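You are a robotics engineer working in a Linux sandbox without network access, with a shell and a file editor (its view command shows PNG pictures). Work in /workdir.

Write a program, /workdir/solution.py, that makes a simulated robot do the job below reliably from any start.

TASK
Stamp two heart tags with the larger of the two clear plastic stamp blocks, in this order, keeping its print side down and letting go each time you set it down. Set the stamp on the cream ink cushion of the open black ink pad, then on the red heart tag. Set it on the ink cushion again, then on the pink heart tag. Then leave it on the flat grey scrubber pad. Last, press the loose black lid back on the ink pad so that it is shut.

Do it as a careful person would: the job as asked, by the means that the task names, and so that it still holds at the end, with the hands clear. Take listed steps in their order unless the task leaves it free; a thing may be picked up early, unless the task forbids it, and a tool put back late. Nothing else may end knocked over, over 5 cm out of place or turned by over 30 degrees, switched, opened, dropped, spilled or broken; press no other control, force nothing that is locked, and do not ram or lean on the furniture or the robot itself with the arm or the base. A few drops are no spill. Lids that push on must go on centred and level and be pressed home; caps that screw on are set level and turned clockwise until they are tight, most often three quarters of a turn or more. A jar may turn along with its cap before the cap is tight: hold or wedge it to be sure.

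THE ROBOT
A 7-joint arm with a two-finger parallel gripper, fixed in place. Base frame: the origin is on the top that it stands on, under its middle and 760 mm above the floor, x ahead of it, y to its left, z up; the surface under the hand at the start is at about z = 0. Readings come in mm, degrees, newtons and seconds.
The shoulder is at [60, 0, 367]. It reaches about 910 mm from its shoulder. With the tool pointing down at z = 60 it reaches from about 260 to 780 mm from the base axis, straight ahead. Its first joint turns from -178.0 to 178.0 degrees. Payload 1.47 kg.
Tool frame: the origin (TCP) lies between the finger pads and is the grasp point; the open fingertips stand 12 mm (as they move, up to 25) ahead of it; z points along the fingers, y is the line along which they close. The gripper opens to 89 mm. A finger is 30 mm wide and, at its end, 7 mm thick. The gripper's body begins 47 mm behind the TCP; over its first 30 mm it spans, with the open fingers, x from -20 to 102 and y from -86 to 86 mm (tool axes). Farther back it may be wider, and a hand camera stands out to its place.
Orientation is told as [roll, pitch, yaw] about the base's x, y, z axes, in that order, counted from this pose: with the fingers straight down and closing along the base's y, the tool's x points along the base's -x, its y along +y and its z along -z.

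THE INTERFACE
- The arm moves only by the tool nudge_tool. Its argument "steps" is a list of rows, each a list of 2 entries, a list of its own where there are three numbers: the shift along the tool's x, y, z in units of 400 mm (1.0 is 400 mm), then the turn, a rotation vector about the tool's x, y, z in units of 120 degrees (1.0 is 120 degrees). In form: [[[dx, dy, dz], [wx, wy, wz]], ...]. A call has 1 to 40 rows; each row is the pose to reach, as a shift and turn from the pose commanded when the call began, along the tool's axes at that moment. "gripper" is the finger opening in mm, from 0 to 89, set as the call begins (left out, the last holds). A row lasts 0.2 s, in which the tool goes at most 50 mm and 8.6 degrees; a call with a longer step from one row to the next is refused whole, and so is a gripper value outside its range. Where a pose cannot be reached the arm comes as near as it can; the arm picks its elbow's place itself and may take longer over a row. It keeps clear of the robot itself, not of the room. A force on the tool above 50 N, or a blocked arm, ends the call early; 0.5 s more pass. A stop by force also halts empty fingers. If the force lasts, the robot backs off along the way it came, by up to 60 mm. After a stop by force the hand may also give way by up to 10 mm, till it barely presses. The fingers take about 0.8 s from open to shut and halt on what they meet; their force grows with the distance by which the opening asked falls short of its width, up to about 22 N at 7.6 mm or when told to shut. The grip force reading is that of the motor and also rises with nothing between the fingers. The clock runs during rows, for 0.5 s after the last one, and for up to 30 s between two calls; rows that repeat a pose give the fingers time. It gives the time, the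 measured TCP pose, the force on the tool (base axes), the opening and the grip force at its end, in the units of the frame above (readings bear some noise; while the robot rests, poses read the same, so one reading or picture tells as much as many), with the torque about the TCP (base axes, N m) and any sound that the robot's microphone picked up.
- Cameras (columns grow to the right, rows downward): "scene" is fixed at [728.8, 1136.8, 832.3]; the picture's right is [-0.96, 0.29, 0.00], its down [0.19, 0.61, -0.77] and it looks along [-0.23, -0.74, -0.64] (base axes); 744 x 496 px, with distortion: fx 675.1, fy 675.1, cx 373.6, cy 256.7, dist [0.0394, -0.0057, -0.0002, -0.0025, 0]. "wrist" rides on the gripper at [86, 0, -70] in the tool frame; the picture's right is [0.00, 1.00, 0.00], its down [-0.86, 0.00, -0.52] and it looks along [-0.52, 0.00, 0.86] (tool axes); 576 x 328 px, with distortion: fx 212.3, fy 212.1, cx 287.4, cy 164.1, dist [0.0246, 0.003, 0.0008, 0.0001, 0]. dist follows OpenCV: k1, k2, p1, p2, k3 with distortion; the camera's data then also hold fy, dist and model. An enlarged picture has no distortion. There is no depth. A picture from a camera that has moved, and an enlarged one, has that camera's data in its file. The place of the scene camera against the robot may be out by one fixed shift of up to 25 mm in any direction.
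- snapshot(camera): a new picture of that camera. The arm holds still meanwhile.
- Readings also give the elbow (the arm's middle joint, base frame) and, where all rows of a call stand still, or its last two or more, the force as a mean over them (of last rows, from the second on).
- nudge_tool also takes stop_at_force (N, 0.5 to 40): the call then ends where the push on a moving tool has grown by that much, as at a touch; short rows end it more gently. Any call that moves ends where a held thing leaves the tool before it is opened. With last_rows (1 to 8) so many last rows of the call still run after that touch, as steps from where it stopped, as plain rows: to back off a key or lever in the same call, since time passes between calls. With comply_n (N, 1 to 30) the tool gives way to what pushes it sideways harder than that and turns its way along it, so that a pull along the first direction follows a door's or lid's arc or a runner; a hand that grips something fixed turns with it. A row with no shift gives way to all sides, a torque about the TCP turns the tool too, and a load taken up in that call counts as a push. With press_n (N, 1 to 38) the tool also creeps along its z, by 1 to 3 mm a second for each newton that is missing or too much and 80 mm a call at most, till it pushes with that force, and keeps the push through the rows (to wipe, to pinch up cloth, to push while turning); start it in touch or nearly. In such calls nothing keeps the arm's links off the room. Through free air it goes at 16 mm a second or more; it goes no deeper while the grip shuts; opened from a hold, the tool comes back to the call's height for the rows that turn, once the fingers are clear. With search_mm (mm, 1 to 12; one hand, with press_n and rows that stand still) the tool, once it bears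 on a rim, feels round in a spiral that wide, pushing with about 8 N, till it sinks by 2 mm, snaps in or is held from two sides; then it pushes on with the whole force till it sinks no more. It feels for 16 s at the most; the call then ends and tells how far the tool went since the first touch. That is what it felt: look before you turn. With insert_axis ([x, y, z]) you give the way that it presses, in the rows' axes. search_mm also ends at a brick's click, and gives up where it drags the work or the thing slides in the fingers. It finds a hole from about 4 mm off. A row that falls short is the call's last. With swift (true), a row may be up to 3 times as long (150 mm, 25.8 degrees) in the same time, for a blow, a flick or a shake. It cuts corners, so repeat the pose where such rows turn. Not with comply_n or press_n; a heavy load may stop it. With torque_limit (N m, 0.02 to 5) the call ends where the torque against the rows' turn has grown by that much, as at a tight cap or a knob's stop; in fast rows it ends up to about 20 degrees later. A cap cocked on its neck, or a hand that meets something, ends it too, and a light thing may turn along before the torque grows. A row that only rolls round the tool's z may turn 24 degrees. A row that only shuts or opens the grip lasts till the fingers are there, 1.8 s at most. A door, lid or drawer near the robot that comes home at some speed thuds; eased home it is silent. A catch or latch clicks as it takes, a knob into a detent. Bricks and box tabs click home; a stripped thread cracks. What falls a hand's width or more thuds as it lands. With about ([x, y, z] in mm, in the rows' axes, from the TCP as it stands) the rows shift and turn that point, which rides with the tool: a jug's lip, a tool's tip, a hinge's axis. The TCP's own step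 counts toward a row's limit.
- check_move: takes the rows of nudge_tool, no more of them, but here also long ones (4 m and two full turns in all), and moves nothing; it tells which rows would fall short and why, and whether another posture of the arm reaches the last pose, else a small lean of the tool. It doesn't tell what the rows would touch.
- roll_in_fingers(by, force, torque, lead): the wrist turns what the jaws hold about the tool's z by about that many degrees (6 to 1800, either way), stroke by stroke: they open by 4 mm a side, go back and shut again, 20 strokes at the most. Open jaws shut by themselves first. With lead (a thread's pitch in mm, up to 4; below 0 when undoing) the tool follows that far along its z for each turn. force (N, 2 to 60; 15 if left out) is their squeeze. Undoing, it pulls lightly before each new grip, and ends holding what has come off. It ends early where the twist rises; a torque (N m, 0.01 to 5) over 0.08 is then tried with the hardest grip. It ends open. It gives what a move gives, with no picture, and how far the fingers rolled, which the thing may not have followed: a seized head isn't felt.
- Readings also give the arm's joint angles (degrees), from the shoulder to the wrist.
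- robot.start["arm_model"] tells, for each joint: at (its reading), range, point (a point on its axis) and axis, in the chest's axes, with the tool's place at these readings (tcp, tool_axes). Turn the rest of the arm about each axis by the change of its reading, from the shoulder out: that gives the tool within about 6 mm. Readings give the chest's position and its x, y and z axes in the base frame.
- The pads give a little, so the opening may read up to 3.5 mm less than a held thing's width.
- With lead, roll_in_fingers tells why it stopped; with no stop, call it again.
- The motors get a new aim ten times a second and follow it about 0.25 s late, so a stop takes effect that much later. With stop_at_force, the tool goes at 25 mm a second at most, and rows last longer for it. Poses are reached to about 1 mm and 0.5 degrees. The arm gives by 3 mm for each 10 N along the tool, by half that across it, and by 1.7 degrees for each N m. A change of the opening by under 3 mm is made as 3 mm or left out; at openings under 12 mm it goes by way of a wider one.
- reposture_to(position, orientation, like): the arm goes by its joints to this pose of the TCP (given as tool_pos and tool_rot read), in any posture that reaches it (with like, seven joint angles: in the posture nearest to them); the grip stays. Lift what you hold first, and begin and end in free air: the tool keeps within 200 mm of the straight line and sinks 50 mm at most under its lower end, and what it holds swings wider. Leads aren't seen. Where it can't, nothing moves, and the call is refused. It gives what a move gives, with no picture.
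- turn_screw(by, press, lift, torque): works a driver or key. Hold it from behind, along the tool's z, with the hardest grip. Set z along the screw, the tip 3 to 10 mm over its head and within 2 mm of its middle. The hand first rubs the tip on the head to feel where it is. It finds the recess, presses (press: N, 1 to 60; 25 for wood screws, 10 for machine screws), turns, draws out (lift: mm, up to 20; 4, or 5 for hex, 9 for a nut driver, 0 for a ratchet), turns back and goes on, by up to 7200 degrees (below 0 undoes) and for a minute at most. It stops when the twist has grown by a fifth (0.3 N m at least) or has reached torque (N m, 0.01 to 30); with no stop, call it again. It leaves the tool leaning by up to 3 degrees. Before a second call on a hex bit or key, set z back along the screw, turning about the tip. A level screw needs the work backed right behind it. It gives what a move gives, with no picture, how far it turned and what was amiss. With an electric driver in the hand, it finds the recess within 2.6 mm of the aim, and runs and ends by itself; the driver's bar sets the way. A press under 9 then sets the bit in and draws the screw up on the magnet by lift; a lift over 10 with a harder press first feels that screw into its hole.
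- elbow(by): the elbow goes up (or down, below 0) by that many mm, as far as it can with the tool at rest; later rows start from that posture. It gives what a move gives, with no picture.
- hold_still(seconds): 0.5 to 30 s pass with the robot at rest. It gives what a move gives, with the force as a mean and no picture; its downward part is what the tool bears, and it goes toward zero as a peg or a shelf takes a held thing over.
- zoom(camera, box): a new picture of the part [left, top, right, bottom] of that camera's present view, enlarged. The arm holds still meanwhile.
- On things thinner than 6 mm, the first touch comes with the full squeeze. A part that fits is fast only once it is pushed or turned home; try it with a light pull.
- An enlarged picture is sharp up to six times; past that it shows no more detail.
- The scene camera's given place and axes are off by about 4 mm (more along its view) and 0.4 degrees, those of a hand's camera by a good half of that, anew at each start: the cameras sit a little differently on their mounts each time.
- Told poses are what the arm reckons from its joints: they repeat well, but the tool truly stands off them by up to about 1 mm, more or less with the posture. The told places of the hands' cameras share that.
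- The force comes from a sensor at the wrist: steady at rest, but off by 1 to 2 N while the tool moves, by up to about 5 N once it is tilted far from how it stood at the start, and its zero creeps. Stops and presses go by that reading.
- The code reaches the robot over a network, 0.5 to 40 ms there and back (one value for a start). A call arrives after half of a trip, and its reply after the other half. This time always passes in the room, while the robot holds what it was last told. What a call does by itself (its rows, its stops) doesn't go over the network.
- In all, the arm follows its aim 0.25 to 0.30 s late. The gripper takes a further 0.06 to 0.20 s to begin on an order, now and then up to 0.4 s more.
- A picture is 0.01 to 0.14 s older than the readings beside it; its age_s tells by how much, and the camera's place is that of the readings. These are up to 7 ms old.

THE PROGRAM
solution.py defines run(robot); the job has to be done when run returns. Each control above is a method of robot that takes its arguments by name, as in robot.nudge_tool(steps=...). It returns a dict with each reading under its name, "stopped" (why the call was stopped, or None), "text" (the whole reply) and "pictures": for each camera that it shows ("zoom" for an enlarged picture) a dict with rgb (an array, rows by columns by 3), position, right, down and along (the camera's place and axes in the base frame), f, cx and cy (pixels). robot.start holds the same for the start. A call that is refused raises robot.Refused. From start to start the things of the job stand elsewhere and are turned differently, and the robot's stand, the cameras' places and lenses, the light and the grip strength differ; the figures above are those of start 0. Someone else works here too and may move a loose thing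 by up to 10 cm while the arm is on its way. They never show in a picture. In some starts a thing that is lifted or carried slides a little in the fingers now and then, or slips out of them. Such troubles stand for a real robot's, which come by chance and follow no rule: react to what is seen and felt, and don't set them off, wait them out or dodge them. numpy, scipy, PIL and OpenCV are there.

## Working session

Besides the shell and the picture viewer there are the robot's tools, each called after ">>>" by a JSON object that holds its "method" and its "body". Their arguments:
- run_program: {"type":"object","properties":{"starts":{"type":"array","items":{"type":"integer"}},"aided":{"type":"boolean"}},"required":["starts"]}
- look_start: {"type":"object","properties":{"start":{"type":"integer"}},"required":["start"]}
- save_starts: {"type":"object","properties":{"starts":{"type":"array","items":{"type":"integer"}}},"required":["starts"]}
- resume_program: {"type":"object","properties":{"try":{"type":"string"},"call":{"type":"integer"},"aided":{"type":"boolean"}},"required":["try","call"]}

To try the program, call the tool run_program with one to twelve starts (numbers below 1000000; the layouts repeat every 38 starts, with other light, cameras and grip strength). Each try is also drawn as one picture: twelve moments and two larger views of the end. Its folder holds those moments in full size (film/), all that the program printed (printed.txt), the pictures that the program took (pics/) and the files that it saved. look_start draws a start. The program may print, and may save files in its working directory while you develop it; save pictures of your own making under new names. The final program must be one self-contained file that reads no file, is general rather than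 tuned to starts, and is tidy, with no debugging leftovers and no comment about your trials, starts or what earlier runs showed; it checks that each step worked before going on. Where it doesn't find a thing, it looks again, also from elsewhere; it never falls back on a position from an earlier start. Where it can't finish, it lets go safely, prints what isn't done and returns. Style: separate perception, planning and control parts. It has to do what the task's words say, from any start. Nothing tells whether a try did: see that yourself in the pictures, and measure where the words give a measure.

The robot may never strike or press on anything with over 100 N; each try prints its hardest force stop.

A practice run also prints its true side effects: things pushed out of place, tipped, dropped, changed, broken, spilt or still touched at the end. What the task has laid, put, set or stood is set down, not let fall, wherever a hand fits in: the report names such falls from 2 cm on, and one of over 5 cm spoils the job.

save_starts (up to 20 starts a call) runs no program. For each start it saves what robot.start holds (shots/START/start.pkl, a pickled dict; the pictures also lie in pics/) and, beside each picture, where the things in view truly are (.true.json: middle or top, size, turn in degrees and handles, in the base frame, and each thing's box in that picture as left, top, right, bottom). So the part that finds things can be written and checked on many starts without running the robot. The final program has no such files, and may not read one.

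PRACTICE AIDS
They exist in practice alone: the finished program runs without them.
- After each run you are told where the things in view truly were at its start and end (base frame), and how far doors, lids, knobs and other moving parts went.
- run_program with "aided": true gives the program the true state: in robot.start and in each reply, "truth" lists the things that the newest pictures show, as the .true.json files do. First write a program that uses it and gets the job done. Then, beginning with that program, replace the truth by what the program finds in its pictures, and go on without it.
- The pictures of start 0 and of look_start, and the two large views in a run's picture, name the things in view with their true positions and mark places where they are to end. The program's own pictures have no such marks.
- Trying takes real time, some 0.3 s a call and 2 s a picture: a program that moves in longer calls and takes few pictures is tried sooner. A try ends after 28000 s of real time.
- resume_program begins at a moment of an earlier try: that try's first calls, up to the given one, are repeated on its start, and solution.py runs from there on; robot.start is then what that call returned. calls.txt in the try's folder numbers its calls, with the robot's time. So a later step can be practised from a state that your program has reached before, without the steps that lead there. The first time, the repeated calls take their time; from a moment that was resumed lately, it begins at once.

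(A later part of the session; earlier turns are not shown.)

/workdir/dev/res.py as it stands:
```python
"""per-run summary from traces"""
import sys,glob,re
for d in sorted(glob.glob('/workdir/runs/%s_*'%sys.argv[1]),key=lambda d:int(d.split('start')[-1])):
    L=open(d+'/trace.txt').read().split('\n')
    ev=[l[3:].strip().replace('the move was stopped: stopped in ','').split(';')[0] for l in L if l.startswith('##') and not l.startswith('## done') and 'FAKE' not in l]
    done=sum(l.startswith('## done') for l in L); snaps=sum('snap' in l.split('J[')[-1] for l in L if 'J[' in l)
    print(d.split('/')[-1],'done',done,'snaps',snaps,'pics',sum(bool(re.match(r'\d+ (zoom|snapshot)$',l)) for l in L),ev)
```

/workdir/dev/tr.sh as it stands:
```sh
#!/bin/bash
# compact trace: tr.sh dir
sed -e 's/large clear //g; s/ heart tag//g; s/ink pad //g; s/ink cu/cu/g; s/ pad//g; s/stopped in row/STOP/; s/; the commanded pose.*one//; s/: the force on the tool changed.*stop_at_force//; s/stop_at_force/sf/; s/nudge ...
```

>>> {"method": "run_program", "body": {"starts": [235,203,107,101,213,230,226,114,212,201,222,211]}}

```text
start 235: the program ran to its end; ended at 175 s after 135 calls; force stops 0; side effects: none; picture: runs/019_start235/film.png
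truly, at the start (base frame, mm): large clear stamp middle [473.0, 115.0, 10.0], turned 154.0 degrees; watermark ink pad middle [433.0, 428.0, 7.0], turned 155.0 degrees; heart tag middle [643.0, 2.0, 3.0], turned -114.0 degrees; heart tag middle [502.0, 218.0, 3.0], turned -135.0 degrees; stamp scrubber middle [250.0, 347.0, 7.0], turned -162.0 degrees; right powder box latch middle [641.0, 115.0, 51.0], turned to -0.0 degrees (shut 0.0, open 100.0); heat tool switch middle [460.0, -3.0, 32.0], turned to -0.0 degrees (shut 0.0, open -22.0); heat tool middle [468.0, -43.0, 32.0], turned -35.0 degrees; craft mat middle [601.0, 35.0, 2.0], turned -135.0 degrees; powder box lid middle [670.0, 203.0, 55.0], turned -108.0 degrees; wire stand middle [522.0, -81.0, 13.0], turned to -0.0 degrees (shut 0.0, open 62.0); embossing powder box middle [670.0, 203.0, 29.0], turned -108.0 degrees; cross-lock tweezers middle [436.0, -140.0, 10.0], turned -51.0 degrees; left powder box latch middle [699.0, 291.0, 51.0], turned to -0.0 degrees (shut 0.0, open 100.0); tweezer arm middle [419.0, -132.0, 8.0], turned to -0.0 degrees (shut 0.0, open 4.0); heart tag middle [693.0, -128.0, 3.0], turned -126.0 degrees
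truly, at the end (base frame, mm): large clear stamp middle [250.0, 347.0, 21.0], turned -154.0 degrees; watermark ink pad middle [434.0, 428.0, 7.0], turned 156.0 degrees; heart tag middle [643.0, 2.0, 3.0], turned -114.0 degrees; heart tag middle [502.0, 218.0, 3.0], turned -135.0 degrees; stamp scrubber middle [250.0, 347.0, 7.0], turned -162.0 degrees; ink pad lid middle [434.0, 428.0, 12.0], turned 156.0 degrees; left powder box latch middle [699.0, 291.0, 51.0], turned to -0.0 degrees (shut 0.0, open 100.0); anti-static powder brush middle [715.0, 526.0, 15.0], turned -135.0 degrees; brush cap middle [737.0, 477.0, 11.0], turned -136.0 degrees; powder box lid middle [670.0, 203.0, 55.0], turned -108.0 degrees; embossing powder box middle [670.0, 203.0, 29.0], turned -108.0 degrees; right powder box latch middle [641.0, 115.0, 51.0], turned to -0.0 degrees (shut 0.0, open 100.0); powder tray middle [838.0, 392.0, 10.0], turned -49.0 degrees; heat tool switch middle [460.0, -3.0, 32.0], turned to -0.0 degrees (shut 0.0, open -22.0); craft mat middle [601.0, 35.0, 2.0], turned -135.0 degrees
truly, parts that move: right powder box latch turns from 0 (shut) to 100 (open) degrees: -0 at the start, -0 to -0 on the way, -0 at the end; heat tool switch turns from 0 (shut) to -22 (open) degrees: -0 at the start, -0 to -0 on the way, -0 at the end; wire stand turns from 0 (shut) to 62 (open) degrees: -0 at the start, -0 to -0 on the way, -0 at the end; left powder box latch turns from 0 (shut) to 100 (open) degrees: -0 at the start, -0 to -0 on the way, -0 at the end; tweezer arm turns from 0 (shut) to 4 (open) degrees: -0 at the start, -0 to -0 on the way, -0 at the end

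start 203: the program ran to its end; ended at 171 s after 126 calls; force stops 0; side effects: none; picture: runs/019_start203/film.png
truly, at the start (base frame, mm): large clear stamp middle [501.0, 88.0, 10.0], turned -70.0 degrees; watermark ink pad middle [547.0, 491.0, 7.0], turned 84.0 degrees; heart tag middle [643.0, 2.0, 3.0], turned -114.0 degrees; heart tag middle [502.0, 218.0, 3.0], turned -135.0 degrees; stamp scrubber middle [363.0, 456.0, 7.0], turned 42.0 degrees; heat tool middle [468.0, -43.0, 32.0], turned -35.0 degrees; heat tool switch middle [460.0, -3.0, 32.0], turned to -0.0 degrees (shut 0.0, open -22.0); wire stand middle [522.0, -81.0, 13.0], turned to -0.0 degrees (shut 0.0, open 62.0); cross-lock tweezers middle [436.0, -139.0, 10.0], turned -51.0 degrees; tweezer arm middle [419.0, -131.0, 8.0], turned to -0.0 degrees (shut 0.0, open 4.0); craft mat middle [601.0, 35.0, 2.0], turned -135.0 degrees; right powder box latch middle [641.0, 115.0, 51.0], turned to -0.0 degrees (shut 0.0, open 100.0); gift tag middle [573.0, -240.0, 3.0], turned -143.0 degrees; gift tag middle [523.0, -269.0, 3.0], turned -129.0 degrees; heat tool cord middle [328.0, -263.0, 8.0]; heart tag middle [693.0, -128.0, 3.0], turned -126.0 degrees
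truly, at the end (base frame, mm): large clear stamp middle [364.0, 457.0, 21.0], turned -25.0 degrees; watermark ink pad middle [548.0, 492.0, 7.0], turned 84.0 degrees; heart tag middle [643.0, 2.0, 3.0], turned -114.0 degrees; heart tag middle [502.0, 218.0, 3.0], turned -135.0 degrees; stamp scrubber middle [363.0, 456.0, 7.0], turned 42.0 degrees; ink pad lid middle [548.0, 492.0, 12.0], turned -96.0 degrees; anti-static powder brush middle [715.0, 527.0, 15.0], turned -135.0 degrees; brush cap middle [737.0, 477.0, 11.0], turned -136.0 degrees; left powder box latch middle [699.0, 291.0, 51.0], turned to -0.0 degrees (shut 0.0, open 100.0); teaspoon middle [771.0, 347.0, 7.0], turned -43.0 degrees; powder box lid middle [670.0, 203.0, 55.0], turned -108.0 degrees; embossing powder box middle [670.0, 203.0, 29.0], turned -108.0 degrees; powder tray middle [838.0, 393.0, 10.0], turned -49.0 degrees; right powder box latch middle [641.0, 115.0, 51.0], turned to -0.0 degrees (shut 0.0, open 100.0); scrap paper middle [951.0, 492.0, 0.0], its own corners [[931.0, 580.0, 0.0], [861.0, 502.0, 0.0], [971.0, 403.0, 0.0], [1041.0, 481.0, 0.0]], 100% lying open; piece of twine middle [925.0, 656.0, 1.0]
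truly, parts that move: heat tool switch turns from 0 (shut) to -22 (open) degrees: -0 at the start, -0 to -0 on the way, -0 at the end; wire stand turns from 0 (shut) to 62 (open) degrees: -0 at the start, -0 to -0 on the way, -0 at the end; tweezer arm turns from 0 (shut) to 4 (open) degrees: -0 at the start, -0 to -0 on the way, -0 at the end; right powder box latch turns from 0 (shut) to 100 (open) degrees: -0 at the start, -0 to -0 on the way, -0 at the end; left powder box latch turns from 0 (shut) to 100 (open) degrees: -0 at the start, -0 to -0 on the way, -0 at the end

start 107: the program ran to its end; ended at 178 s after 136 calls; force stops 0; side effects: none; picture: runs/019_start107/film.png
truly, at the start (base frame, mm): large clear stamp middle [533.0, 161.0, 10.0], turned 176.0 degrees; watermark ink pad middle [371.0, 491.0, 7.0], turned -115.0 degrees; heart tag middle [678.0, 38.0, 3.0], turned -114.0 degrees; heart tag middle [538.0, 253.0, 3.0], turned -135.0 degrees; stamp scrubber middle [252.0, 308.0, 7.0], turned 137.0 degrees; heat tool middle [504.0, -8.0, 32.0], turned -35.0 degrees; heat tool switch middle [496.0, 32.0, 32.0], turned to -0.0 degrees (shut 0.0, open -22.0); wire stand middle [557.0, -46.0, 13.0], turned to -0.0 degrees (shut 0.0, open 62.0); cross-lock tweezers middle [471.0, -104.0, 10.0], turned -51.0 degrees; tweezer arm middle [454.0, -96.0, 8.0], turned to -0.0 degrees (shut 0.0, open 4.0); craft mat middle [636.0, 71.0, 2.0], turned -135.0 degrees; gift tag middle [608.0, -205.0, 3.0], turned -143.0 degrees; right powder box latch middle [676.0, 150.0, 51.0], turned to -0.0 degrees (shut 0.0, open 100.0); gift tag middle [559.0, -233.0, 3.0], turned -129.0 degrees; heart tag middle [729.0, -93.0, 3.0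], turned -126.0 degrees; heat tool cord middle [364.0, -227.0, 8.0]
truly, at the end (base frame, mm): large clear stamp middle [253.0, 311.0, 21.0], turned -160.0 degrees; watermark ink pad middle [372.0, 492.0, 7.0], turned -115.0 degrees; heart tag middle [678.0, 38.0, 3.0], turned -114.0 degrees; heart tag middle [538.0, 253.0, 3.0], turned -135.0 degrees; stamp scrubber middle [252.0, 308.0, 7.0], turned 137.0 degrees; ink pad lid middle [372.0, 492.0, 12.0], turned -115.0 degrees; anti-static powder brush middle [750.0, 562.0, 15.0], turned -135.0 degrees; left powder box latch middle [735.0, 326.0, 51.0], turned to -0.0 degrees (shut 0.0, open 100.0); powder box lid middle [706.0, 238.0, 55.0], turned -108.0 degrees; embossing powder box middle [706.0, 238.0, 29.0], turned -108.0 degrees
truly, parts that move: heat tool switch turns from 0 (shut) to -22 (open) degrees: -0 at the start, -0 to -0 on the way, -0 at the end; wire stand turns from 0 (shut) to 62 (open) degrees: -0 at the start, -0 to -0 on the way, -0 at the end; tweezer arm turns from 0 (shut) to 4 (open) degrees: -0 at the start, -0 to -0 on the way, -0 at the end; right powder box latch turns from 0 (shut) to 100 (open) degrees: -0 at the start, -0 to -0 on the way, -0 at the end; left powder box latch turns from 0 (shut) to 100 (open) degrees: -0 at the start, -0 to -0 on the way, -0 at the end

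start 101: the program ran to its end; ended at 182 s after 136 calls; force stops 0; side effects: none; picture: runs/019_start101/film.png
truly, at the start (base frame, mm): large clear stamp middle [550.0, 96.0, 10.0], turned 35.0 degrees; watermark ink pad middle [481.0, 494.0, 7.0], turned 38.0 degrees; heart tag middle [643.0, 2.0, 3.0], turned -114.0 degrees; heart tag middle [502.0, 218.0, 3.0], turned -135.0 degrees; stamp scrubber middle [346.0, 337.0, 7.0], turned -113.0 degrees; heat tool switch middle [460.0, -3.0, 32.0], turned to -0.0 degrees (shut 0.0, open -22.0); ink pad lid middle [255.0, 141.0, 6.0], turned -135.0 degrees; heat tool middle [468.0, -43.0, 32.0], turned -35.0 degrees; cross-lock tweezers middle [436.0, -139.0, 10.0], turned -51.0 degrees; wire stand middle [522.0, -81.0, 13.0], turned to -0.0 degrees (shut 0.0, open 62.0); tweezer arm middle [419.0, -131.0, 8.0], turned to -0.0 degrees (shut 0.0, open 4.0); right powder box latch middle [641.0, 115.0, 51.0], turned to -0.0 degrees (shut 0.0, open 100.0); craft mat middle [601.0, 35.0, 2.0], turned -135.0 degrees; powder box lid middle [670.0, 203.0, 55.0], turned -108.0 degrees; embossing powder box middle [670.0, 203.0, 29.0], turned -108.0 degrees; heat tool cord middle [328.0, -263.0, 8.0]
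truly, at the end (base frame, mm): large clear stamp middle [348.0, 339.0, 21.0], turned 73.0 degrees; watermark ink pad middle [483.0, 495.0, 7.0], turned 38.0 degrees; heart tag middle [643.0, 2.0, 3.0], turned -114.0 degrees; heart tag middle [502.0, 218.0, 3.0], turned -135.0 degrees; stamp scrubber middle [346.0, 337.0, 7.0], turned -113.0 degrees; ink pad lid middle [483.0, 495.0, 12.0], turned -142.0 degrees; anti-static powder brush middle [715.0, 527.0, 15.0], turned -135.0 degrees; brush cap middle [737.0, 477.0, 11.0], turned -136.0 degrees; powder box lid middle [670.0, 203.0, 55.0], turned -108.0 degrees; embossing powder box middle [670.0, 203.0, 29.0], turned -108.0 degrees; teaspoon middle [771.0, 347.0, 7.0], turned -43.0 degrees; powder tray middle [838.0, 393.0, 10.0], turned -49.0 degrees; right powder box latch middle [641.0, 115.0, 51.0], turned to -0.0 degrees (shut 0.0, open 100.0)
truly, parts that move: heat tool switch turns from 0 (shut) to -22 (open) degrees: -0 at the start, -0 to -0 on the way, -0 at the end; wire stand turns from 0 (shut) to 62 (open) degrees: -0 at the start, -0 to -0 on the way, -0 at the end; tweezer arm turns from 0 (shut) to 4 (open) degrees: -0 at the start, -0 to -0 on the way, -0 at the end; right powder box latch turns from 0 (shut) to 100 (open) degrees: -0 at the start, -0 to -0 on the way, -0 at the end; left powder box latch turns from 0 (shut) to 100 (open) degrees: -0 at the start, -0 to -0 on the way, -0 at the end

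start 213: the program ran to its end; ended at 176 s after 134 calls; force stops 0; side effects: none; picture: runs/019_start213/film.png
truly, at the start (base frame, mm): large clear stamp middle [488.0, 133.0, 10.0], turned -142.0 degrees; watermark ink pad middle [475.0, 448.0, 7.0], turned 29.0 degrees; heart tag middle [643.0, 2.0, 3.0], turned -114.0 degrees; heart tag middle [502.0, 218.0, 3.0], turned -135.0 degrees; stamp scrubber middle [374.0, 302.0, 7.0], turned 39.0 degrees; ink pad lid middle [255.0, 141.0, 6.0], turned -135.0 degrees; powder box lid middle [670.0, 203.0, 55.0], turned -108.0 degrees; left powder box latch middle [699.0, 291.0, 51.0], turned to -0.0 degrees (shut 0.0, open 100.0)
truly, at the end (base frame, mm): large clear stamp middle [376.0, 303.0, 21.0], turned -118.0 degrees; watermark ink pad middle [476.0, 450.0, 7.0], turned 29.0 degrees; heart tag middle [643.0, 3.0, 3.0], turned -114.0 degrees; heart tag middle [502.0, 218.0, 3.0], turned -135.0 degrees; stamp scrubber middle [374.0, 302.0, 7.0], turned 39.0 degrees; ink pad lid middle [476.0, 450.0, 12.0], turned -151.0 degrees; anti-static powder brush middle [715.0, 527.0, 15.0], turned -135.0 degrees; left powder box latch middle [699.0, 291.0, 51.0], turned to -0.0 degrees (shut 0.0, open 100.0); brush cap middle [737.0, 477.0, 11.0], turned -136.0 degrees; powder box lid middle [670.0, 203.0, 55.0], turned -108.0 degrees; embossing powder box middle [670.0, 203.0, 29.0], turned -108.0 degrees; teaspoon middle [771.0, 347.0, 7.0], turned -43.0 degrees; right powder box latch middle [641.0, 115.0, 51.0], turned to -0.0 degrees (shut 0.0, open 100.0); powder tray middle [838.0, 393.0, 10.0], turned -49.0 degrees
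truly, parts that move: left powder box latch turns from 0 (shut) to 100 (open) degrees: -0 at the start, -0 to -0 on the way, -0 at the end; heat tool switch turns from 0 (shut) to -22 (open) degrees: -0 at the start, -0 to -0 on the way, -0 at the end; right powder box latch turns from 0 (shut) to 100 (open) degrees: -0 at the start, -0 to -0 on the way, -0 at the end; wire stand turns from 0 (shut) to 62 (open) degrees: -0 at the start, -0 to -0 on the way, -0 at the end; tweezer arm turns from 0 (shut) to 4 (open) degrees: -0 at the start, -0 to -0 on the way, -0 at the end

start 230: the program ran to its end; ended at 188 s after 141 calls; force stops 0; side effects: none; picture: runs/019_start230/film.png
truly, at the start (base frame, mm): large clear stamp middle [581.0, 107.0, 10.0], turned -58.0 degrees; watermark ink pad middle [467.0, 508.0, 7.0], turned -117.0 degrees; heart tag middle [678.0, 38.0, 3.0], turned -114.0 degrees; heart tag middle [538.0, 254.0, 3.0], turned -135.0 degrees; stamp scrubber middle [339.0, 364.0, 7.0], turned 62.0 degrees; powder box lid middle [706.0, 238.0, 55.0], turned -108.0 degrees; left powder box latch middle [735.0, 326.0, 51.0], turned to -0.0 degrees (shut 0.0, open 100.0); embossing powder box middle [706.0, 238.0, 29.0], turned -108.0 degrees; right powder box latch middle [676.0, 150.0, 51.0], turned to -0.0 degrees (shut 0.0, open 100.0); brush cap middle [773.0, 513.0, 11.0], turned -136.0 degrees; teaspoon middle [806.0, 382.0, 7.0], turned -43.0 degrees; anti-static powder brush middle [750.0, 562.0, 15.0], turned -135.0 degrees; ink pad lid middle [290.0, 177.0, 6.0], turned -135.0 degrees; craft mat middle [636.0, 71.0, 2.0], turned -135.0 degrees; heat tool switch middle [496.0, 32.0, 32.0], turned to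 -0.0 degrees (shut 0.0, open -22.0); heat tool middle [504.0, -8.0, 32.0], turned -35.0 degrees
truly, at the end (base frame, mm): large clear stamp middle [340.0, 366.0, 21.0], turned -18.0 degrees; watermark ink pad middle [468.0, 509.0, 7.0], turned -117.0 degrees; heart tag middle [678.0, 38.0, 3.0], turned -114.0 degrees; heart tag middle [538.0, 254.0, 3.0], turned -135.0 degrees; stamp scrubber middle [339.0, 364.0, 7.0], turned 62.0 degrees; ink pad lid middle [468.0, 509.0, 12.0], turned -117.0 degrees; anti-static powder brush middle [750.0, 562.0, 15.0], turned -135.0 degrees; brush cap middle [773.0, 513.0, 11.0], turned -136.0 degrees; powder box lid middle [706.0, 238.0, 55.0], turned -108.0 degrees; embossing powder box middle [706.0, 238.0, 29.0], turned -108.0 degrees; right powder box latch middle [676.0, 150.0, 51.0], turned to -0.0 degrees (shut 0.0, open 100.0); powder tray middle [873.0, 428.0, 10.0], turned -49.0 degrees
truly, parts that move: left powder box latch turns from 0 (shut) to 100 (open) degrees: -0 at the start, -0 to -0 on the way, -0 at the end; right powder box latch turns from 0 (shut) to 100 (open) degrees: -0 at the start, -0 to -0 on the way, -0 at the end; heat tool switch turns from 0 (shut) to -22 (open) degrees: -0 at the start, -0 to -0 on the way, -0 at the end; wire stand turns from 0 (shut) to 62 (open) degrees: -0 at the start, -0 to -0 on the way, -0 at the end; tweezer arm turns from 0 (shut) to 4 (open) degrees: -0 at the start, -0 to -0 on the way, -0 at the end
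  attempt 1: the move was stopped: stopped in row 16: the held thing left the tool; the commanded pose is now the measured one

start 226: the program ran to its end; ended at 167 s after 134 calls; force stops 0; side effects: none; picture: runs/019_start226/film.png
truly, at the start (base frame, mm): large clear stamp middle [524.0, 162.0, 10.0], turned 98.0 degrees; watermark ink pad middle [473.0, 352.0, 7.0], turned 39.0 degrees; heart tag middle [678.0, 38.0, 3.0], turned -114.0 degrees; heart tag middle [538.0, 254.0, 3.0], turned -135.0 degrees; stamp scrubber middle [337.0, 409.0, 7.0], turned 3.0 degrees; ink pad lid middle [290.0, 177.0, 6.0], turned -135.0 degrees
truly, at the end (base frame, mm): large clear stamp middle [338.0, 411.0, 21.0], turned 136.0 degrees; watermark ink pad middle [474.0, 353.0, 7.0], turned 39.0 degrees; heart tag middle [678.0, 38.0, 3.0], turned -114.0 degrees; heart tag middle [538.0, 253.0, 3.0], turned -135.0 degrees; stamp scrubber middle [337.0, 409.0, 7.0], turned 3.0 degrees; ink pad lid middle [474.0, 353.0, 12.0], turned -141.0 degrees; powder box lid middle [706.0, 238.0, 55.0], turned -108.0 degrees; left powder box latch middle [735.0, 326.0, 51.0], turned to -0.0 degrees (shut 0.0, open 100.0); embossing powder box middle [706.0, 238.0, 29.0], turned -108.0 degrees; right powder box latch middle [676.0, 150.0, 51.0], turned to -0.0 degrees (shut 0.0, open 100.0); heat tool switch middle [496.0, 32.0, 32.0], turned to -0.0 degrees (shut 0.0, open -22.0); craft mat middle [636.0, 71.0, 2.0], turned -135.0 degrees; brush cap middle [773.0, 513.0, 11.0], turned -136.0 degrees; anti-static powder brush middle [750.0, 562.0, 15.0], turned -135.0 degrees; heat tool middle [504.0, -8.0, 32.0], turned -35.0 degrees; teaspoon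 middle [806.0, 382.0, 7.0], turned -43.0 degrees
truly, parts that move: heat tool switch turns from 0 (shut) to -22 (open) degrees: -0 at the start, -0 to -0 on the way, -0 at the end; wire stand turns from 0 (shut) to 62 (open) degrees: -0 at the start, -0 to -0 on the way, -0 at the end; right powder box latch turns from 0 (shut) to 100 (open) degrees: -0 at the start, -0 to -0 on the way, -0 at the end; tweezer arm turns from 0 (shut) to 4 (open) degrees: -0 at the start, -0 to -0 on the way, -0 at the end; left powder box latch turns from 0 (shut) to 100 (open) degrees: -0 at the start, -0 to -0 on the way, -0 at the end

start 114: the program ran to its end; ended at 187 s after 133 calls; force stops 0; side effects: none; picture: runs/019_start114/film.png
truly, at the start (base frame, mm): large clear stamp middle [564.0, 109.0, 10.0], turned -78.0 degrees; watermark ink pad middle [529.0, 502.0, 7.0], turned -69.0 degrees; heart tag middle [678.0, 38.0, 3.0], turned -114.0 degrees; heart tag middle [538.0, 254.0, 3.0], turned -135.0 degrees; stamp scrubber middle [469.0, 372.0, 7.0], turned 144.0 degrees; ink pad lid middle [290.0, 177.0, 6.0], turned -135.0 degrees
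truly, at the end (base frame, mm): large clear stamp middle [472.0, 374.0, 21.0], turned -85.0 degrees; watermark ink pad middle [529.0, 503.0, 7.0], turned -69.0 degrees; heart tag middle [678.0, 38.0, 3.0], turned -114.0 degrees; heart tag middle [538.0, 254.0, 3.0], turned -135.0 degrees; stamp scrubber middle [469.0, 372.0, 7.0], turned 144.0 degrees; ink pad lid middle [529.0, 503.0, 12.0], turned -69.0 degrees; anti-static powder brush middle [750.0, 562.0, 15.0], turned -135.0 degrees; brush cap middle [773.0, 513.0, 11.0], turned -136.0 degrees; left powder box latch middle [735.0, 326.0, 51.0], turned to -0.0 degrees (shut 0.0, open 100.0); powder box lid middle [706.0, 238.0, 55.0], turned -108.0 degrees; embossing powder box middle [706.0, 238.0, 29.0], turned -108.0 degrees; teaspoon middle [806.0, 382.0, 7.0], turned -43.0 degrees; powder tray middle [873.0, 428.0, 10.0], turned -49.0 degrees; right powder box latch middle [676.0, 150.0, 51.0], turned to -0.0 degrees (shut 0.0, open 100.0)
truly, parts that move: heat tool switch turns from 0 (shut) to -22 (open) degrees: -0 at the start, -0 to -0 on the way, -0 at the end; wire stand turns from 0 (shut) to 62 (open) degrees: -0 at the start, -0 to -0 on the way, -0 at the end; right powder box latch turns from 0 (shut) to 100 (open) degrees: -0 at the start, -0 to -0 on the way, -0 at the end; tweezer arm turns from 0 (shut) to 4 (open) degrees: -0 at the start, -0 to -0 on the way, -0 at the end; left powder box latch turns from 0 (shut) to 100 (open) degrees: -0 at the start, -0 to -0 on the way, -0 at the end

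start 212: the program ran to its end; ended at 232 s after 178 calls; force stops 0; side effects: none; picture: runs/019_start212/film.png
truly, at the start (base frame, mm): large clear stamp middle [521.0, 168.0, 10.0], turned 167.0 degrees; watermark ink pad middle [432.0, 506.0, 7.0], turned 6.0 degrees; heart tag middle [678.0, 38.0, 3.0], turned -114.0 degrees; heart tag middle [538.0, 254.0, 3.0], turned -135.0 degrees; stamp scrubber middle [332.0, 380.0, 7.0], turned -47.0 degrees; cross-lock tweezers middle [471.0, -104.0, 10.0], turned -51.0 degrees; tweezer arm middle [454.0, -96.0, 8.0], turned to -0.0 degrees (shut 0.0, open 4.0); gift tag middle [559.0, -233.0, 3.0], turned -129.0 degrees; wire stand middle [557.0, -46.0, 13.0], turned to -0.0 degrees (shut 0.0, open 62.0); heat tool middle [504.0, -8.0, 32.0], turned -35.0 degrees; gift tag middle [608.0, -205.0, 3.0], turned -143.0 degrees; heat tool switch middle [496.0, 32.0, 32.0], turned to -0.0 degrees (shut 0.0, open -22.0); heat tool cord middle [364.0, -227.0, 8.0]; joy stamp middle [693.0, -269.0, 12.0], turned -130.0 degrees; washi tape roll middle [640.0, -336.0, 8.0], turned -88.0 degrees; heart tag middle [729.0, -93.0, 3.0], turned -126.0 degrees
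truly, at the end (base frame, mm): large clear stamp middle [335.0, 382.0, 21.0], turned -157.0 degrees; watermark ink pad middle [442.0, 531.0, 7.0], turned 16.0 degrees; heart tag middle [678.0, 38.0, 3.0], turned -114.0 degrees; heart tag middle [538.0, 254.0, 3.0], turned -135.0 degrees; stamp scrubber middle [332.0, 380.0, 7.0], turned -47.0 degrees; ink pad lid middle [442.0, 531.0, 12.0], turned -165.0 degrees; anti-static powder brush middle [750.0, 562.0, 15.0], turned -135.0 degrees; left powder box latch middle [735.0, 326.0, 51.0], turned to -0.0 degrees (shut 0.0, open 100.0); powder box lid middle [706.0, 238.0, 55.0], turned -108.0 degrees; embossing powder box middle [706.0, 238.0, 29.0], turned -108.0 degrees; teaspoon middle [806.0, 382.0, 7.0], turned -43.0 degrees
truly, parts that move: tweezer arm turns from 0 (shut) to 4 (open) degrees: -0 at the start, -0 to -0 on the way, -0 at the end; wire stand turns from 0 (shut) to 62 (open) degrees: -0 at the start, -0 to -0 on the way, -0 at the end; heat tool switch turns from 0 (shut) to -22 (open) degrees: -0 at the start, -0 to -0 on the way, -0 at the end; right powder box latch turns from 0 (shut) to 100 (open) degrees: -0 at the start, -0 to -0 on the way, -0 at the end; left powder box latch turns from 0 (shut) to 100 (open) degrees: -0 at the start, -0 to -0 on the way, -0 at the end
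  attempt 1: the move was stopped: stopped in row 26: the held thing left the tool; the commanded pose is now the measured one
  attempt 2: the fingers missed the ink pad lid

start 201: the program ran to its end; ended at 172 s after 125 calls; force stops 0; side effects: none; picture: runs/019_start201/film.png
truly, at the start (base frame, mm): large clear stamp middle [500.0, 74.0, 10.0], turned 142.0 degrees; watermark ink pad middle [295.0, 417.0, 7.0], turned -134.0 degrees; heart tag middle [643.0, 2.0, 3.0], turned -114.0 degrees; heart tag middle [502.0, 218.0, 3.0], turned -135.0 degrees; stamp scrubber middle [438.0, 314.0, 7.0], turned 69.0 degrees; ink pad lid middle [255.0, 141.0, 6.0], turned -135.0 degrees; powder box lid middle [670.0, 203.0, 55.0], turned -108.0 degrees; right powder box latch middle [641.0, 115.0, 51.0], turned to -0.0 degrees (shut 0.0, open 100.0); heat tool switch middle [460.0, -3.0, 32.0], turned to -0.0 degrees (shut 0.0, open -22.0); left powder box latch middle [699.0, 291.0, 51.0], turned to -0.0 degrees (shut 0.0, open 100.0); embossing powder box middle [670.0, 203.0, 29.0], turned -108.0 degrees; heat tool middle [468.0, -43.0, 32.0], turned -35.0 degrees; craft mat middle [601.0, 35.0, 2.0], turned -135.0 degrees; wire stand middle [522.0, -81.0, 13.0], turned to -0.0 degrees (shut 0.0, open 62.0)
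truly, at the end (base frame, mm): large clear stamp middle [439.0, 314.0, 21.0], turned 136.0 degrees; watermark ink pad middle [297.0, 419.0, 7.0], turned -134.0 degrees; heart tag middle [643.0, 2.0, 3.0], turned -114.0 degrees; heart tag middle [502.0, 218.0, 3.0], turned -135.0 degrees; stamp scrubber middle [438.0, 314.0, 7.0], turned 69.0 degrees; ink pad lid middle [297.0, 419.0, 12.0], turned -134.0 degrees; left powder box latch middle [699.0, 291.0, 51.0], turned to -0.0 degrees (shut 0.0, open 100.0); powder box lid middle [670.0, 203.0, 55.0], turned -108.0 degrees; embossing powder box middle [670.0, 203.0, 29.0], turned -108.0 degrees
truly, parts that move: right powder box latch turns from 0 (shut) to 100 (open) degrees: -0 at the start, -0 to -0 on the way, -0 at the end; heat tool switch turns from 0 (shut) to -22 (open) degrees: -0 at the start, -0 to -0 on the way, -0 at the end; left powder box latch turns from 0 (shut) to 100 (open) degrees: -0 at the start, -0 to -0 on the way, -0 at the end; wire stand turns from 0 (shut) to 62 (open) degrees: -0 at the start, -0 to -0 on the way, -0 at the end; tweezer arm turns from 0 (shut) to 4 (open) degrees: -0 at the start, -0 to -0 on the way, -0 at the end

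start 222: the program ran to its end; ended at 170 s after 125 calls; force stops 0; side effects: none; picture: runs/019_start222/film.png
truly, at the start (base frame, mm): large clear stamp middle [576.0, 100.0, 10.0], turned 3.0 degrees; watermark ink pad middle [525.0, 443.0, 7.0], turned 16.0 degrees; heart tag middle [678.0, 38.0, 3.0], turned -114.0 degrees; heart tag middle [538.0, 254.0, 3.0], turned -135.0 degrees; stamp scrubber middle [330.0, 425.0, 7.0], turned 56.0 degrees; ink pad lid middle [290.0, 177.0, 6.0], turned -135.0 degrees
truly, at the end (base frame, mm): large clear stamp middle [332.0, 426.0, 21.0], turned 49.0 degrees; watermark ink pad middle [526.0, 444.0, 7.0], turned 16.0 degrees; heart tag middle [678.0, 37.0, 3.0], turned -114.0 degrees; heart tag middle [538.0, 253.0, 3.0], turned -135.0 degrees; stamp scrubber middle [330.0, 425.0, 7.0], turned 56.0 degrees; ink pad lid middle [526.0, 444.0, 12.0], turned -164.0 degrees; left powder box latch middle [735.0, 326.0, 51.0], turned to -0.0 degrees (shut 0.0, open 100.0); powder box lid middle [706.0, 238.0, 55.0], turned -108.0 degrees; embossing powder box middle [706.0, 238.0, 29.0], turned -108.0 degrees; teaspoon middle [806.0, 382.0, 7.0], turned -43.0 degrees; right powder box latch middle [676.0, 150.0, 51.0], turned to -0.0 degrees (shut 0.0, open 100.0); powder tray middle [873.0, 428.0, 10.0], turned -49.0 degrees; craft mat middle [636.0, 71.0, 2.0], turned -135.0 degrees; heat tool switch middle [496.0, 32.0, 32.0], turned to -0.0 degrees (shut 0.0, open -22.0)
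truly, parts that move: heat tool switch turns from 0 (shut) to -22 (open) degrees: -0 at the start, -0 to -0 on the way, -0 at the end; wire stand turns from 0 (shut) to 62 (open) degrees: -0 at the start, -0 to -0 on the way, -0 at the end; right powder box latch turns from 0 (shut) to 100 (open) degrees: -0 at the start, -0 to -0 on the way, -0 at the end; tweezer arm turns from 0 (shut) to 4 (open) degrees: -0 at the start, -0 to -0 on the way, -0 at the end; left powder box latch turns from 0 (shut) to 100 (open) degrees: -0 at the start, -0 to -0 on the way, -0 at the end

start 211: the program ran to its end; ended at 172 s after 128 calls; force stops 0; side effects: none; picture: runs/019_start211/film.png
truly, at the start (base frame, mm): large clear stamp middle [593.0, 93.0, 10.0], turned 9.0 degrees; watermark ink pad middle [384.0, 368.0, 7.0], turned 93.0 degrees; heart tag middle [678.0, 38.0, 3.0], turned -114.0 degrees; heart tag middle [538.0, 254.0, 3.0], turned -135.0 degrees; stamp scrubber middle [481.0, 525.0, 7.0], turned 60.0 degrees; tweezer arm middle [454.0, -96.0, 8.0], turned to -0.0 degrees (shut 0.0, open 4.0); cross-lock tweezers middle [471.0, -104.0, 10.0], turned -51.0 degrees; gift tag middle [559.0, -233.0, 3.0], turned -129.0 degrees; heat tool middle [504.0, -8.0, 32.0], turned -35.0 degrees; wire stand middle [557.0, -46.0, 13.0], turned to -0.0 degrees (shut 0.0, open 62.0); gift tag middle [608.0, -205.0, 3.0], turned -143.0 degrees; heat tool cord middle [364.0, -227.0, 8.0]; heat tool switch middle [496.0, 32.0, 32.0], turned to -0.0 degrees (shut 0.0, open -22.0); joy stamp middle [693.0, -269.0, 12.0], turned -130.0 degrees; washi tape roll middle [640.0, -336.0, 8.0], turned -88.0 degrees; washi tape roll middle [600.0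, -375.0, 8.0], turned -162.0 degrees
truly, at the end (base frame, mm): large clear stamp middle [481.0, 526.0, 21.0], turned 42.0 degrees; watermark ink pad middle [384.0, 369.0, 7.0], turned 93.0 degrees; heart tag middle [678.0, 38.0, 3.0], turned -114.0 degrees; heart tag middle [537.0, 254.0, 3.0], turned -135.0 degrees; stamp scrubber middle [481.0, 525.0, 7.0], turned 60.0 degrees; ink pad lid middle [384.0, 369.0, 12.0], turned -87.0 degrees; powder box lid middle [706.0, 238.0, 55.0], turned -108.0 degrees; left powder box latch middle [735.0, 326.0, 51.0], turned to -0.0 degrees (shut 0.0, open 100.0); embossing powder box middle [706.0, 238.0, 29.0], turned -108.0 degrees; heat tool switch middle [496.0, 32.0, 32.0], turned to -0.0 degrees (shut 0.0, open -22.0); right powder box latch middle [676.0, 150.0, 51.0], turned to -0.0 degrees (shut 0.0, open 100.0); heat tool middle [504.0, -8.0, 32.0], turned -35.0 degrees; craft mat middle [636.0, 71.0, 2.0], turned -135.0 degrees
truly, parts that move: tweezer arm turns from 0 (shut) to 4 (open) degrees: -0 at the start, -0 to -0 on the way, -0 at the end; wire stand turns from 0 (shut) to 62 (open) degrees: -0 at the start, -0 to -0 on the way, -0 at the end; heat tool switch turns from 0 (shut) to -22 (open) degrees: -0 at the start, -0 to -0 on the way, -0 at the end; right powder box latch turns from 0 (shut) to 100 (open) degrees: -0 at the start, -0 to -0 on the way, -0 at the end; left powder box latch turns from 0 (shut) to 100 (open) degrees: -0 at the start, -0 to -0 on the way, -0 at the end
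```

```bash
cd /workdir; python3 dev/res.py 019; dev/tr.sh runs/019_start212 170 | tail -n 75
```

```text
019_start101 done 7 snaps 1 pics 57 []
019_start107 done 7 snaps 1 pics 59 []
019_start114 done 7 snaps 1 pics 52 []
019_start201 done 7 snaps 1 pics 49 []
019_start203 done 7 snaps 1 pics 53 []
019_start211 done 7 snaps 1 pics 48 []
019_start212 done 7 snaps 1 pics 75 ['attempt 1: row 26: the held thing left the tool', 'attempt 2: the fingers missed the ink pad lid']
019_start213 done 7 snaps 1 pics 55 []
019_start222 done 7 snaps 1 pics 50 []
019_start226 done 7 snaps 1 pics 56 []
019_start230 done 7 snaps 1 pics 54 ['attempt 1: row 16: the held thing left the tool']
019_start235 done 7 snaps 1 pics 57 []sed: can't read /workdir/runs/runs/019_start212/trace.txt: No such file or directory
```

View /workdir/runs/019_start212/film.png

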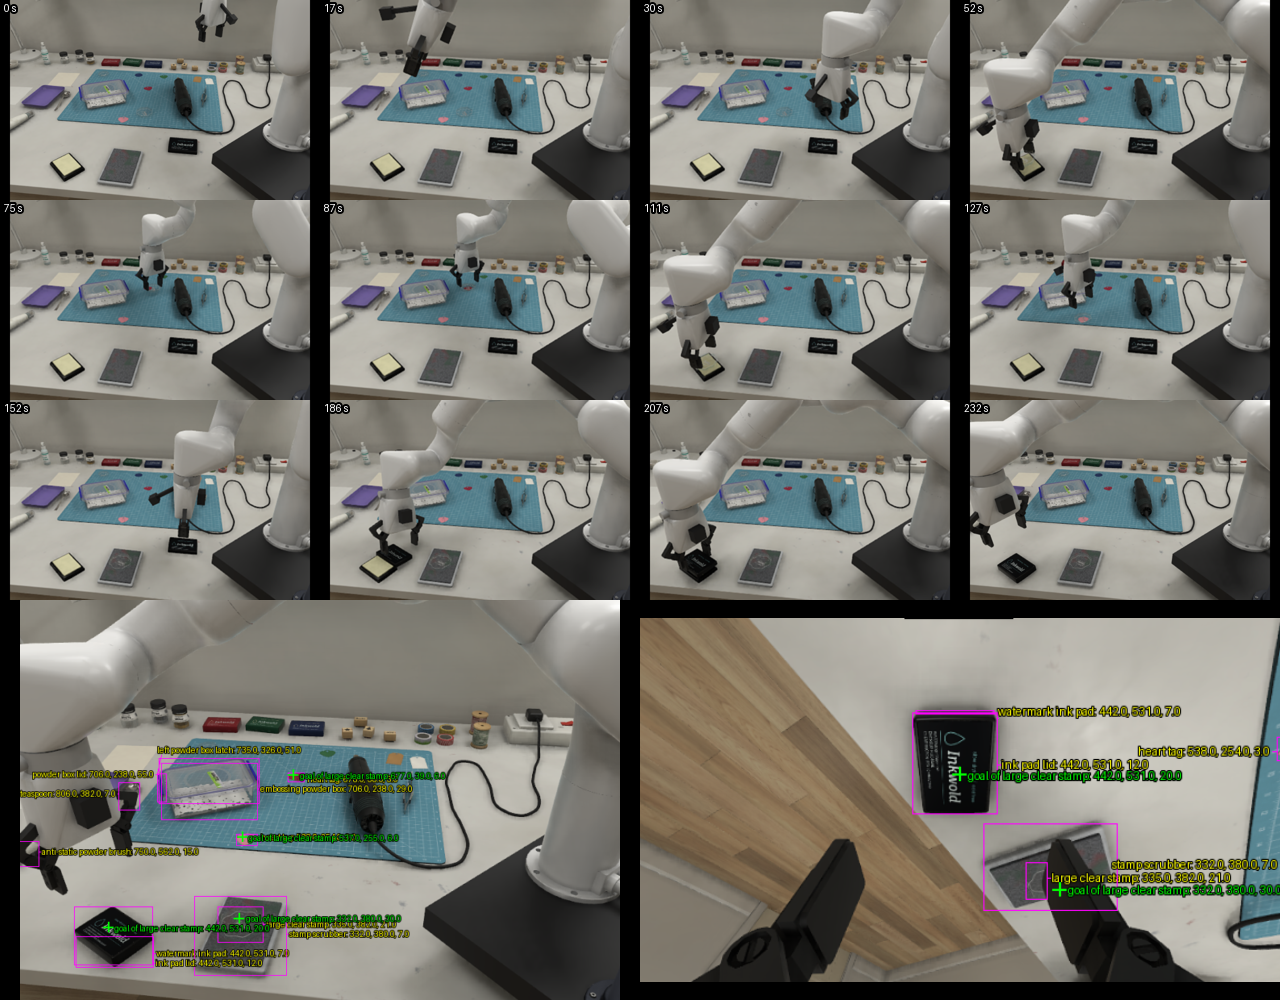

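```bash
cd /workdir; dev/tr.sh 019_start212 170 | tail -n 72
```

```text
 measure scrubber [331.4 384.2] 30.00 0.00 -> scrubber[333.5 381.5 f0.0 y133.0 s0.93]
116 t140.6 rows3 -> [334.1 382.7 53.5] [0.1 -0.2 -134.0] F[0.0 -0.2 -0.1] g60.0/19 J[43 31 9 126 -13 22 18] 
117 t143.6 rows19 {'sf': 3.0} -> [334.9 382.3 37.3] [0.1 -0.2 -134.0] F[0.0 -0.2 0.7] g60.0/19 J[44 34 8 126 -14 20 18] STOP 13: the force on the tool changed by as much 
118 t145.6 rows5 {'gripper': 78.0} -> [334.9 382.3 37.3] [0.1 -0.2 -134.0] F[0.0 0.0 0.2] g78.0/0 J[44 34 8 126 -14 20 18] 
119 t147.2 rows5 -> [334.6 381.7 107.4] [0.1 -0.2 -134.0] F[-0.1 0.0 0.0] g78.0/0 J[40 23 12 128 -10 29 15] 
 measure stamp [334.2 381.5] 30.00 14.00 -> stamp[334.2 381.5 f14.0 y23.6 s0.69]
 measure scrubber [333.5 381.5] 30.00 0.00 -> scrubber[332.9 381.5 f0.0 y133.0 s0.96]
## done: set the stamp on the scrubber
122 t149.3 rows5 {'gripper': 83.0} -> [334.6 381.8 107.3] [0.1 -0.2 -134.0] F[-0.1 0.0 0.1] g83.1/0 J[40 23 12 128 -10 29 15] 
 plan_grasp lid[289.9 176.9 f0.0 y44.9 s0.83] cushion[432.0 506.0 f0.2 y5.5 s0.77] -> (44.94,0)
123 t151.9 rows10 -> [289.4 177.1 92.7] [0.0 0.0 -135.0] F[-0.1 0.1 0.2] g83.1/0 J[25 2 11 165 -2 12 -5] 
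 measure lid [289.9 176.9] 30.00 0.00 -> lid[289.7 176.9 f0.8 y44.9 s0.82]
125 t153.4 rows4 -> [290.0 177.0 58.0] [0.0 0.0 -135.0] F[-0.1 0.0 0.1] g83.1/0 J[29 12 4 163 -13 3 2] 
126 t154.6 rows3 -> [289.6 176.5 42.7] [0.0 0.0 -135.0] F[-0.2 0.0 0.1] g83.1/0 J[33 17 0 162 -15 0 4] 
 measure lid [289.7 176.9] 30.00 0.84 -> lid[290.2 177.1 f1.5 y45.0 s0.82]
128 t156.5 rows3 {'sf': 6.0} -> [289.6 176.5 23.6] [0.0 0.1 -135.0] F[0.3 0.1 0.6] g83.1/0 J[36 22 -2 161 -15 -4 4] 
129 t158.4 rows5 {'gripper': 50.0} -> [289.3 176.1 23.5] [0.0 0.0 -135.0] F[0.0 0.1 0.3] g64.8/21 J[36 22 -2 161 -15 -4 4] 
130 t164.1 rows28 -> [395.3 493.9 52.5] [0.1 -0.1 -174.4] F[0.1 -0.1 0.2] g50.0/0 J[56 47 0 94 0 37 50] STOP 26: the held thing left the tool 
## attempt 1: the move was stopped: STOP 26: the held thing left the tool
131 t166.3 rows5 {'gripper': 89.0} -> [395.0 493.8 52.8] [0.0 -0.1 -174.3] F[-0.1 0.0 0.1] g88.7/0 J[56 47 0 95 0 37 49] 
132 t167.8 rows4 -> [395.2 494.0 134.7] [0.0 -0.1 -174.3] F[0.1 0.0 0.3] g88.7/0 J[56 38 0 96 0 45 49] 
133 t169.8 rows5 {'gripper': 83.0} -> [395.1 493.9 134.7] [0.0 -0.1 -174.3] F[0.0 -0.1 0.2] g82.8/0 J[56 38 0 96 0 45 49] 
 plan_grasp lid[445.3 450.0 f0.0 y7.5 s0.00] cushion[432.0 506.0 f0.2 y5.5 s0.77] -> (7.53,0)
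134 t171.6 rows6 -> [445.8 450.0 92.4] [0.1 0.0 -172.6] F[0.0 0.1 0.2] g82.8/0 J[49 42 0 97 0 40 41] 
 measure_leaning lid [445.3 450.0] 45.00 -> lid[454.0 453.5 f17.9 y5.9 t11.6,9.4 s0.79]
 plan_grasp lid[454.0 453.5 f17.9 y5.9 t11.6,9.4 s0.79] cushion[432.0 506.0 f0.2 y5.5 s0.77] -> (6.84,0)
136 t174.6 rows5 -> [457.8 449.3 109.6] [-12.5 -8.0 -173.0] F[0.1 -0.1 0.2] g82.8/0 J[36 41 9 97 12 41 27] 
 measure_leaning lid [454.0 453.5] 45.00 -> lid[455.9 452.5 f14.9 y5.8 t11.6,15.0 s0.76]
138 t177.2 rows4 -> [461.2 447.6 71.2] [-13.4 -13.6 -172.8] F[0.4 -0.2 0.2] g82.8/0 J[33 49 11 90 14 45 25] 
139 t178.4 rows3 -> [461.1 448.0 55.5] [-13.4 -13.6 -172.3] F[0.4 0.0 0.3] g82.8/0 J[33 51 11 89 14 44 24] 
140 t180.2 rows3 {'sf': 6.0} -> [461.0 448.0 36.0] [-13.4 -13.6 -172.3] F[0.4 -0.1 0.2] g82.8/0 J[33 53 11 88 14 42 23] 
141 t182.9 rows5 {'gripper': 50.0} -> [461.5 448.2 36.3] [-13.6 -13.6 -172.3] F[-0.3 -0.1 2.2] g50.0/1 J[33 53 11 88 14 42 23] 
## attempt 2: the fingers missed the lid
142 t185.6 rows5 {'gripper': 89.0} -> [461.4 448.3 36.3] [-13.6 -13.5 -172.3] F[0.2 -0.2 0.2] g88.7/0 J[33 53 11 88 14 42 23] 
143 t187.1 rows4 -> [461.9 448.2 134.7] [-13.6 -13.5 -172.3] F[0.4 0.1 0.3] g88.7/0 J[33 42 11 91 14 51 26] 
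144 t188.9 rows5 {'gripper': 83.0} -> [461.9 448.4 134.8] [-13.4 -13.7 -172.4] F[0.3 -0.1 0.1] g82.8/0 J[33 42 11 90 14 51 26] 
 plan_grasp lid[455.9 452.5 f14.9 y5.8 t11.6,15.0 s0.76] cushion[432.0 506.0 f0.2 y5.5 s0.77] -> (6.51,4)
145 t190.1 rows3 -> [461.9 447.9 106.7] [-13.4 -9.7 -173.2] F[0.3 -0.2 0.2] g82.8/0 J[34 42 10 95 13 42 26] 
 measure_leaning lid [455.9 452.5] 45.00 -> lid[457.4 473.4 f6.5 y15.1 t9.6,1.4 s0.98]
 plan_grasp lid[457.4 473.4 f6.5 y15.1 t9.6,1.4 s0.98] cushion[432.0 506.0 f0.2 y5.5 s0.77] -> (14.97,0)
147 t194.0 rows10 -> [458.0 469.9 98.9] [-9.4 1.0 -165.4] F[0.3 -0.2 0.2] g82.8/0 J[40 42 8 98 3 34 29] 
 measure_leaning lid [457.4 473.4] 45.00 -> lid[457.8 473.7 f6.7 y15.6 t9.0,1.8 s0.99]
149 t196.6 rows4 -> [458.7 470.5 63.5] [-9.2 0.7 -164.3] F[0.1 0.0 0.3] g82.8/0 J[40 47 8 96 2 31 28] 
150 t197.7 rows3 -> [458.2 469.8 48.8] [-9.2 0.7 -164.3] F[0.1 -0.1 0.3] g82.8/0 J[40 49 8 95 2 30 27] 
151 t199.5 rows4 {'sf': 6.0} -> [458.3 470.0 28.3] [-9.2 0.7 -164.3] F[0.1 -0.2 0.1] g82.8/0 J[41 52 8 94 2 28 27] 
152 t201.5 rows5 {'gripper': 50.0} -> [458.5 470.2 28.8] [-9.4 0.6 -164.6] F[0.4 0.2 1.6] g65.3/20 J[41 52 8 94 2 28 27] 
153 t203.9 rows9 -> [381.9 500.8 51.8] [0.4 0.3 -174.2] F[0.2 -0.3 0.1] g65.3/21 J[57 47 0 95 0 37 51] 
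 held lid[382.0 500.7 f29.4 y5.8 s0.00] -> lid[382.3 501.0 f30.3 y5.9 t-0.5,0.2 s0.93]
 measure cushion [432.0 506.0] 30.00 0.17 -> cushion[440.8 528.7 f0.9 y15.7 s0.65]
156 t205.7 rows5 -> [393.0 515.1 52.1] [-0.1 -0.3 -164.6] F[0.4 -0.1 0.1] g65.3/21 J[55 50 2 89 -1 39 42] 
 held lid[393.1 515.5 f30.6 y15.5 s0.00] -> lid[393.1 515.3 f30.5 y15.5 t-0.2,0.9 s0.96]
 measure cushion [440.8 528.7] 30.00 0.85 -> cushion[440.8 528.7 f0.8 y15.7 s0.91]
159 t207.3 rows4 -> [440.2 528.0 52.3] [0.0 0.3 -164.6] F[0.2 0.0 0.0] g64.8/21 J[53 57 1 77 -2 45 40] 
160 t208.5 rows3 -> [440.7 528.5 41.8] [-0.1 -0.4 -164.1] F[0.2 0.1 -0.1] g64.8/21 J[52 58 2 75 -2 45 39] 
161 t209.6 rows3 -> [440.6 528.5 41.6] [0.0 0.3 -164.6] F[0.2 -0.1 0.1] g64.8/22 J[53 58 1 76 -2 44 40] 
162 t210.8 rows3 -> [440.7 528.5 41.4] [-0.1 -0.4 -164.1] F[0.3 -0.1 0.1] g64.8/21 J[52 58 2 75 -2 45 39] 
163 t214.1 rows21 {'sf': 11.0} -> [442.8 531.9 34.1] [-0.2 0.4 -164.3] F[-0.2 -0.4 1.2] g64.8/21 J[53 60 1 74 -2 44 39] STOP 13: the force on the tool changed by as much 
164 t215.8 rows6 -> [392.3 515.1 51.4] [0.1 0.0 -164.3] F[0.3 0.1 0.1] g64.8/21 J[55 50 1 89 -2 39 43] 
 held lid[392.5 515.2 f29.8 y15.8 s0.00] -> lid[388.2 513.9 f27.6 y15.5 t0.3,-2.7 s0.97]
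 measure cushion [440.8 528.7] 30.00 0.77 -> cushion[443.0 531.3 f0.9 y15.6 s0.92]
167 t217.7 rows5 -> [447.8 532.1 51.8] [-0.1 -2.7 -164.2] F[0.4 -0.1 0.1] g64.8/21 J[51 60 3 70 -1 51 37] 
168 t218.8 rows3 -> [448.7 532.7 43.6] [-0.1 -2.7 -164.2] F[0.4 0.0 0.1] g64.8/21 J[51 61 3 69 -1 51 37] 
169 t220.0 rows3 -> [448.7 532.7 43.6] [-0.1 -2.7 -164.2] F[0.3 0.0 0.1] g64.8/21 J[51 61 3 69 -1 51 37] 
170 t221.1 rows3 -> [447.8 533.5 43.6] [-0.1 -2.7 -164.2] F[0.3 0.0 0.1] g64.8/21 J[51 61 3 69 -1 51 37] 
171 t224.9 rows21 {'sf': 11.0} -> [448.0 534.2 32.0] [-0.1 -2.5 -164.2] F[0.6 0.3 0.9] g64.8/21 J[51 63 2 68 -1 50 38] STOP 16: the force on the tool changed by as much a
172 t226.8 rows5 {'gripper': 83.0} -> [448.4 533.4 31.6] [0.2 -2.9 -164.7] F[0.5 0.1 0.1] g83.1/0 J[51 63 2 67 -1 51 38] 
173 t228.4 rows5 -> [447.9 533.0 101.4] [0.2 -2.9 -164.7] F[0.4 0.0 0.4] g83.1/0 J[51 55 3 70 -1 56 38] 
 measure lid [442.9 532.8] 30.00 6.69 -> lid[441.4 531.6 f6.8 y15.4 s0.77]
 measure cushion [443.0 531.3] 30.00 0.89 -> cushion[416.3 541.5 f0.9 y146.0 s0.00]
## done: shut the ink
177 t230.6 rows5 {'gripper': 89.0} -> [447.9 532.9 101.1] [0.2 -2.9 -164.7] F[0.4 0.0 0.2] g88.7/0 J[51 55 3 70 -1 56 38] 
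178 t231.5 rows2 -> [447.9 533.2 135.1] [0.3 -3.0 -164.7] F[0.2 0.1 -0.2] g88.7/0 J[51 52 3 70 -1 59 38] 
```

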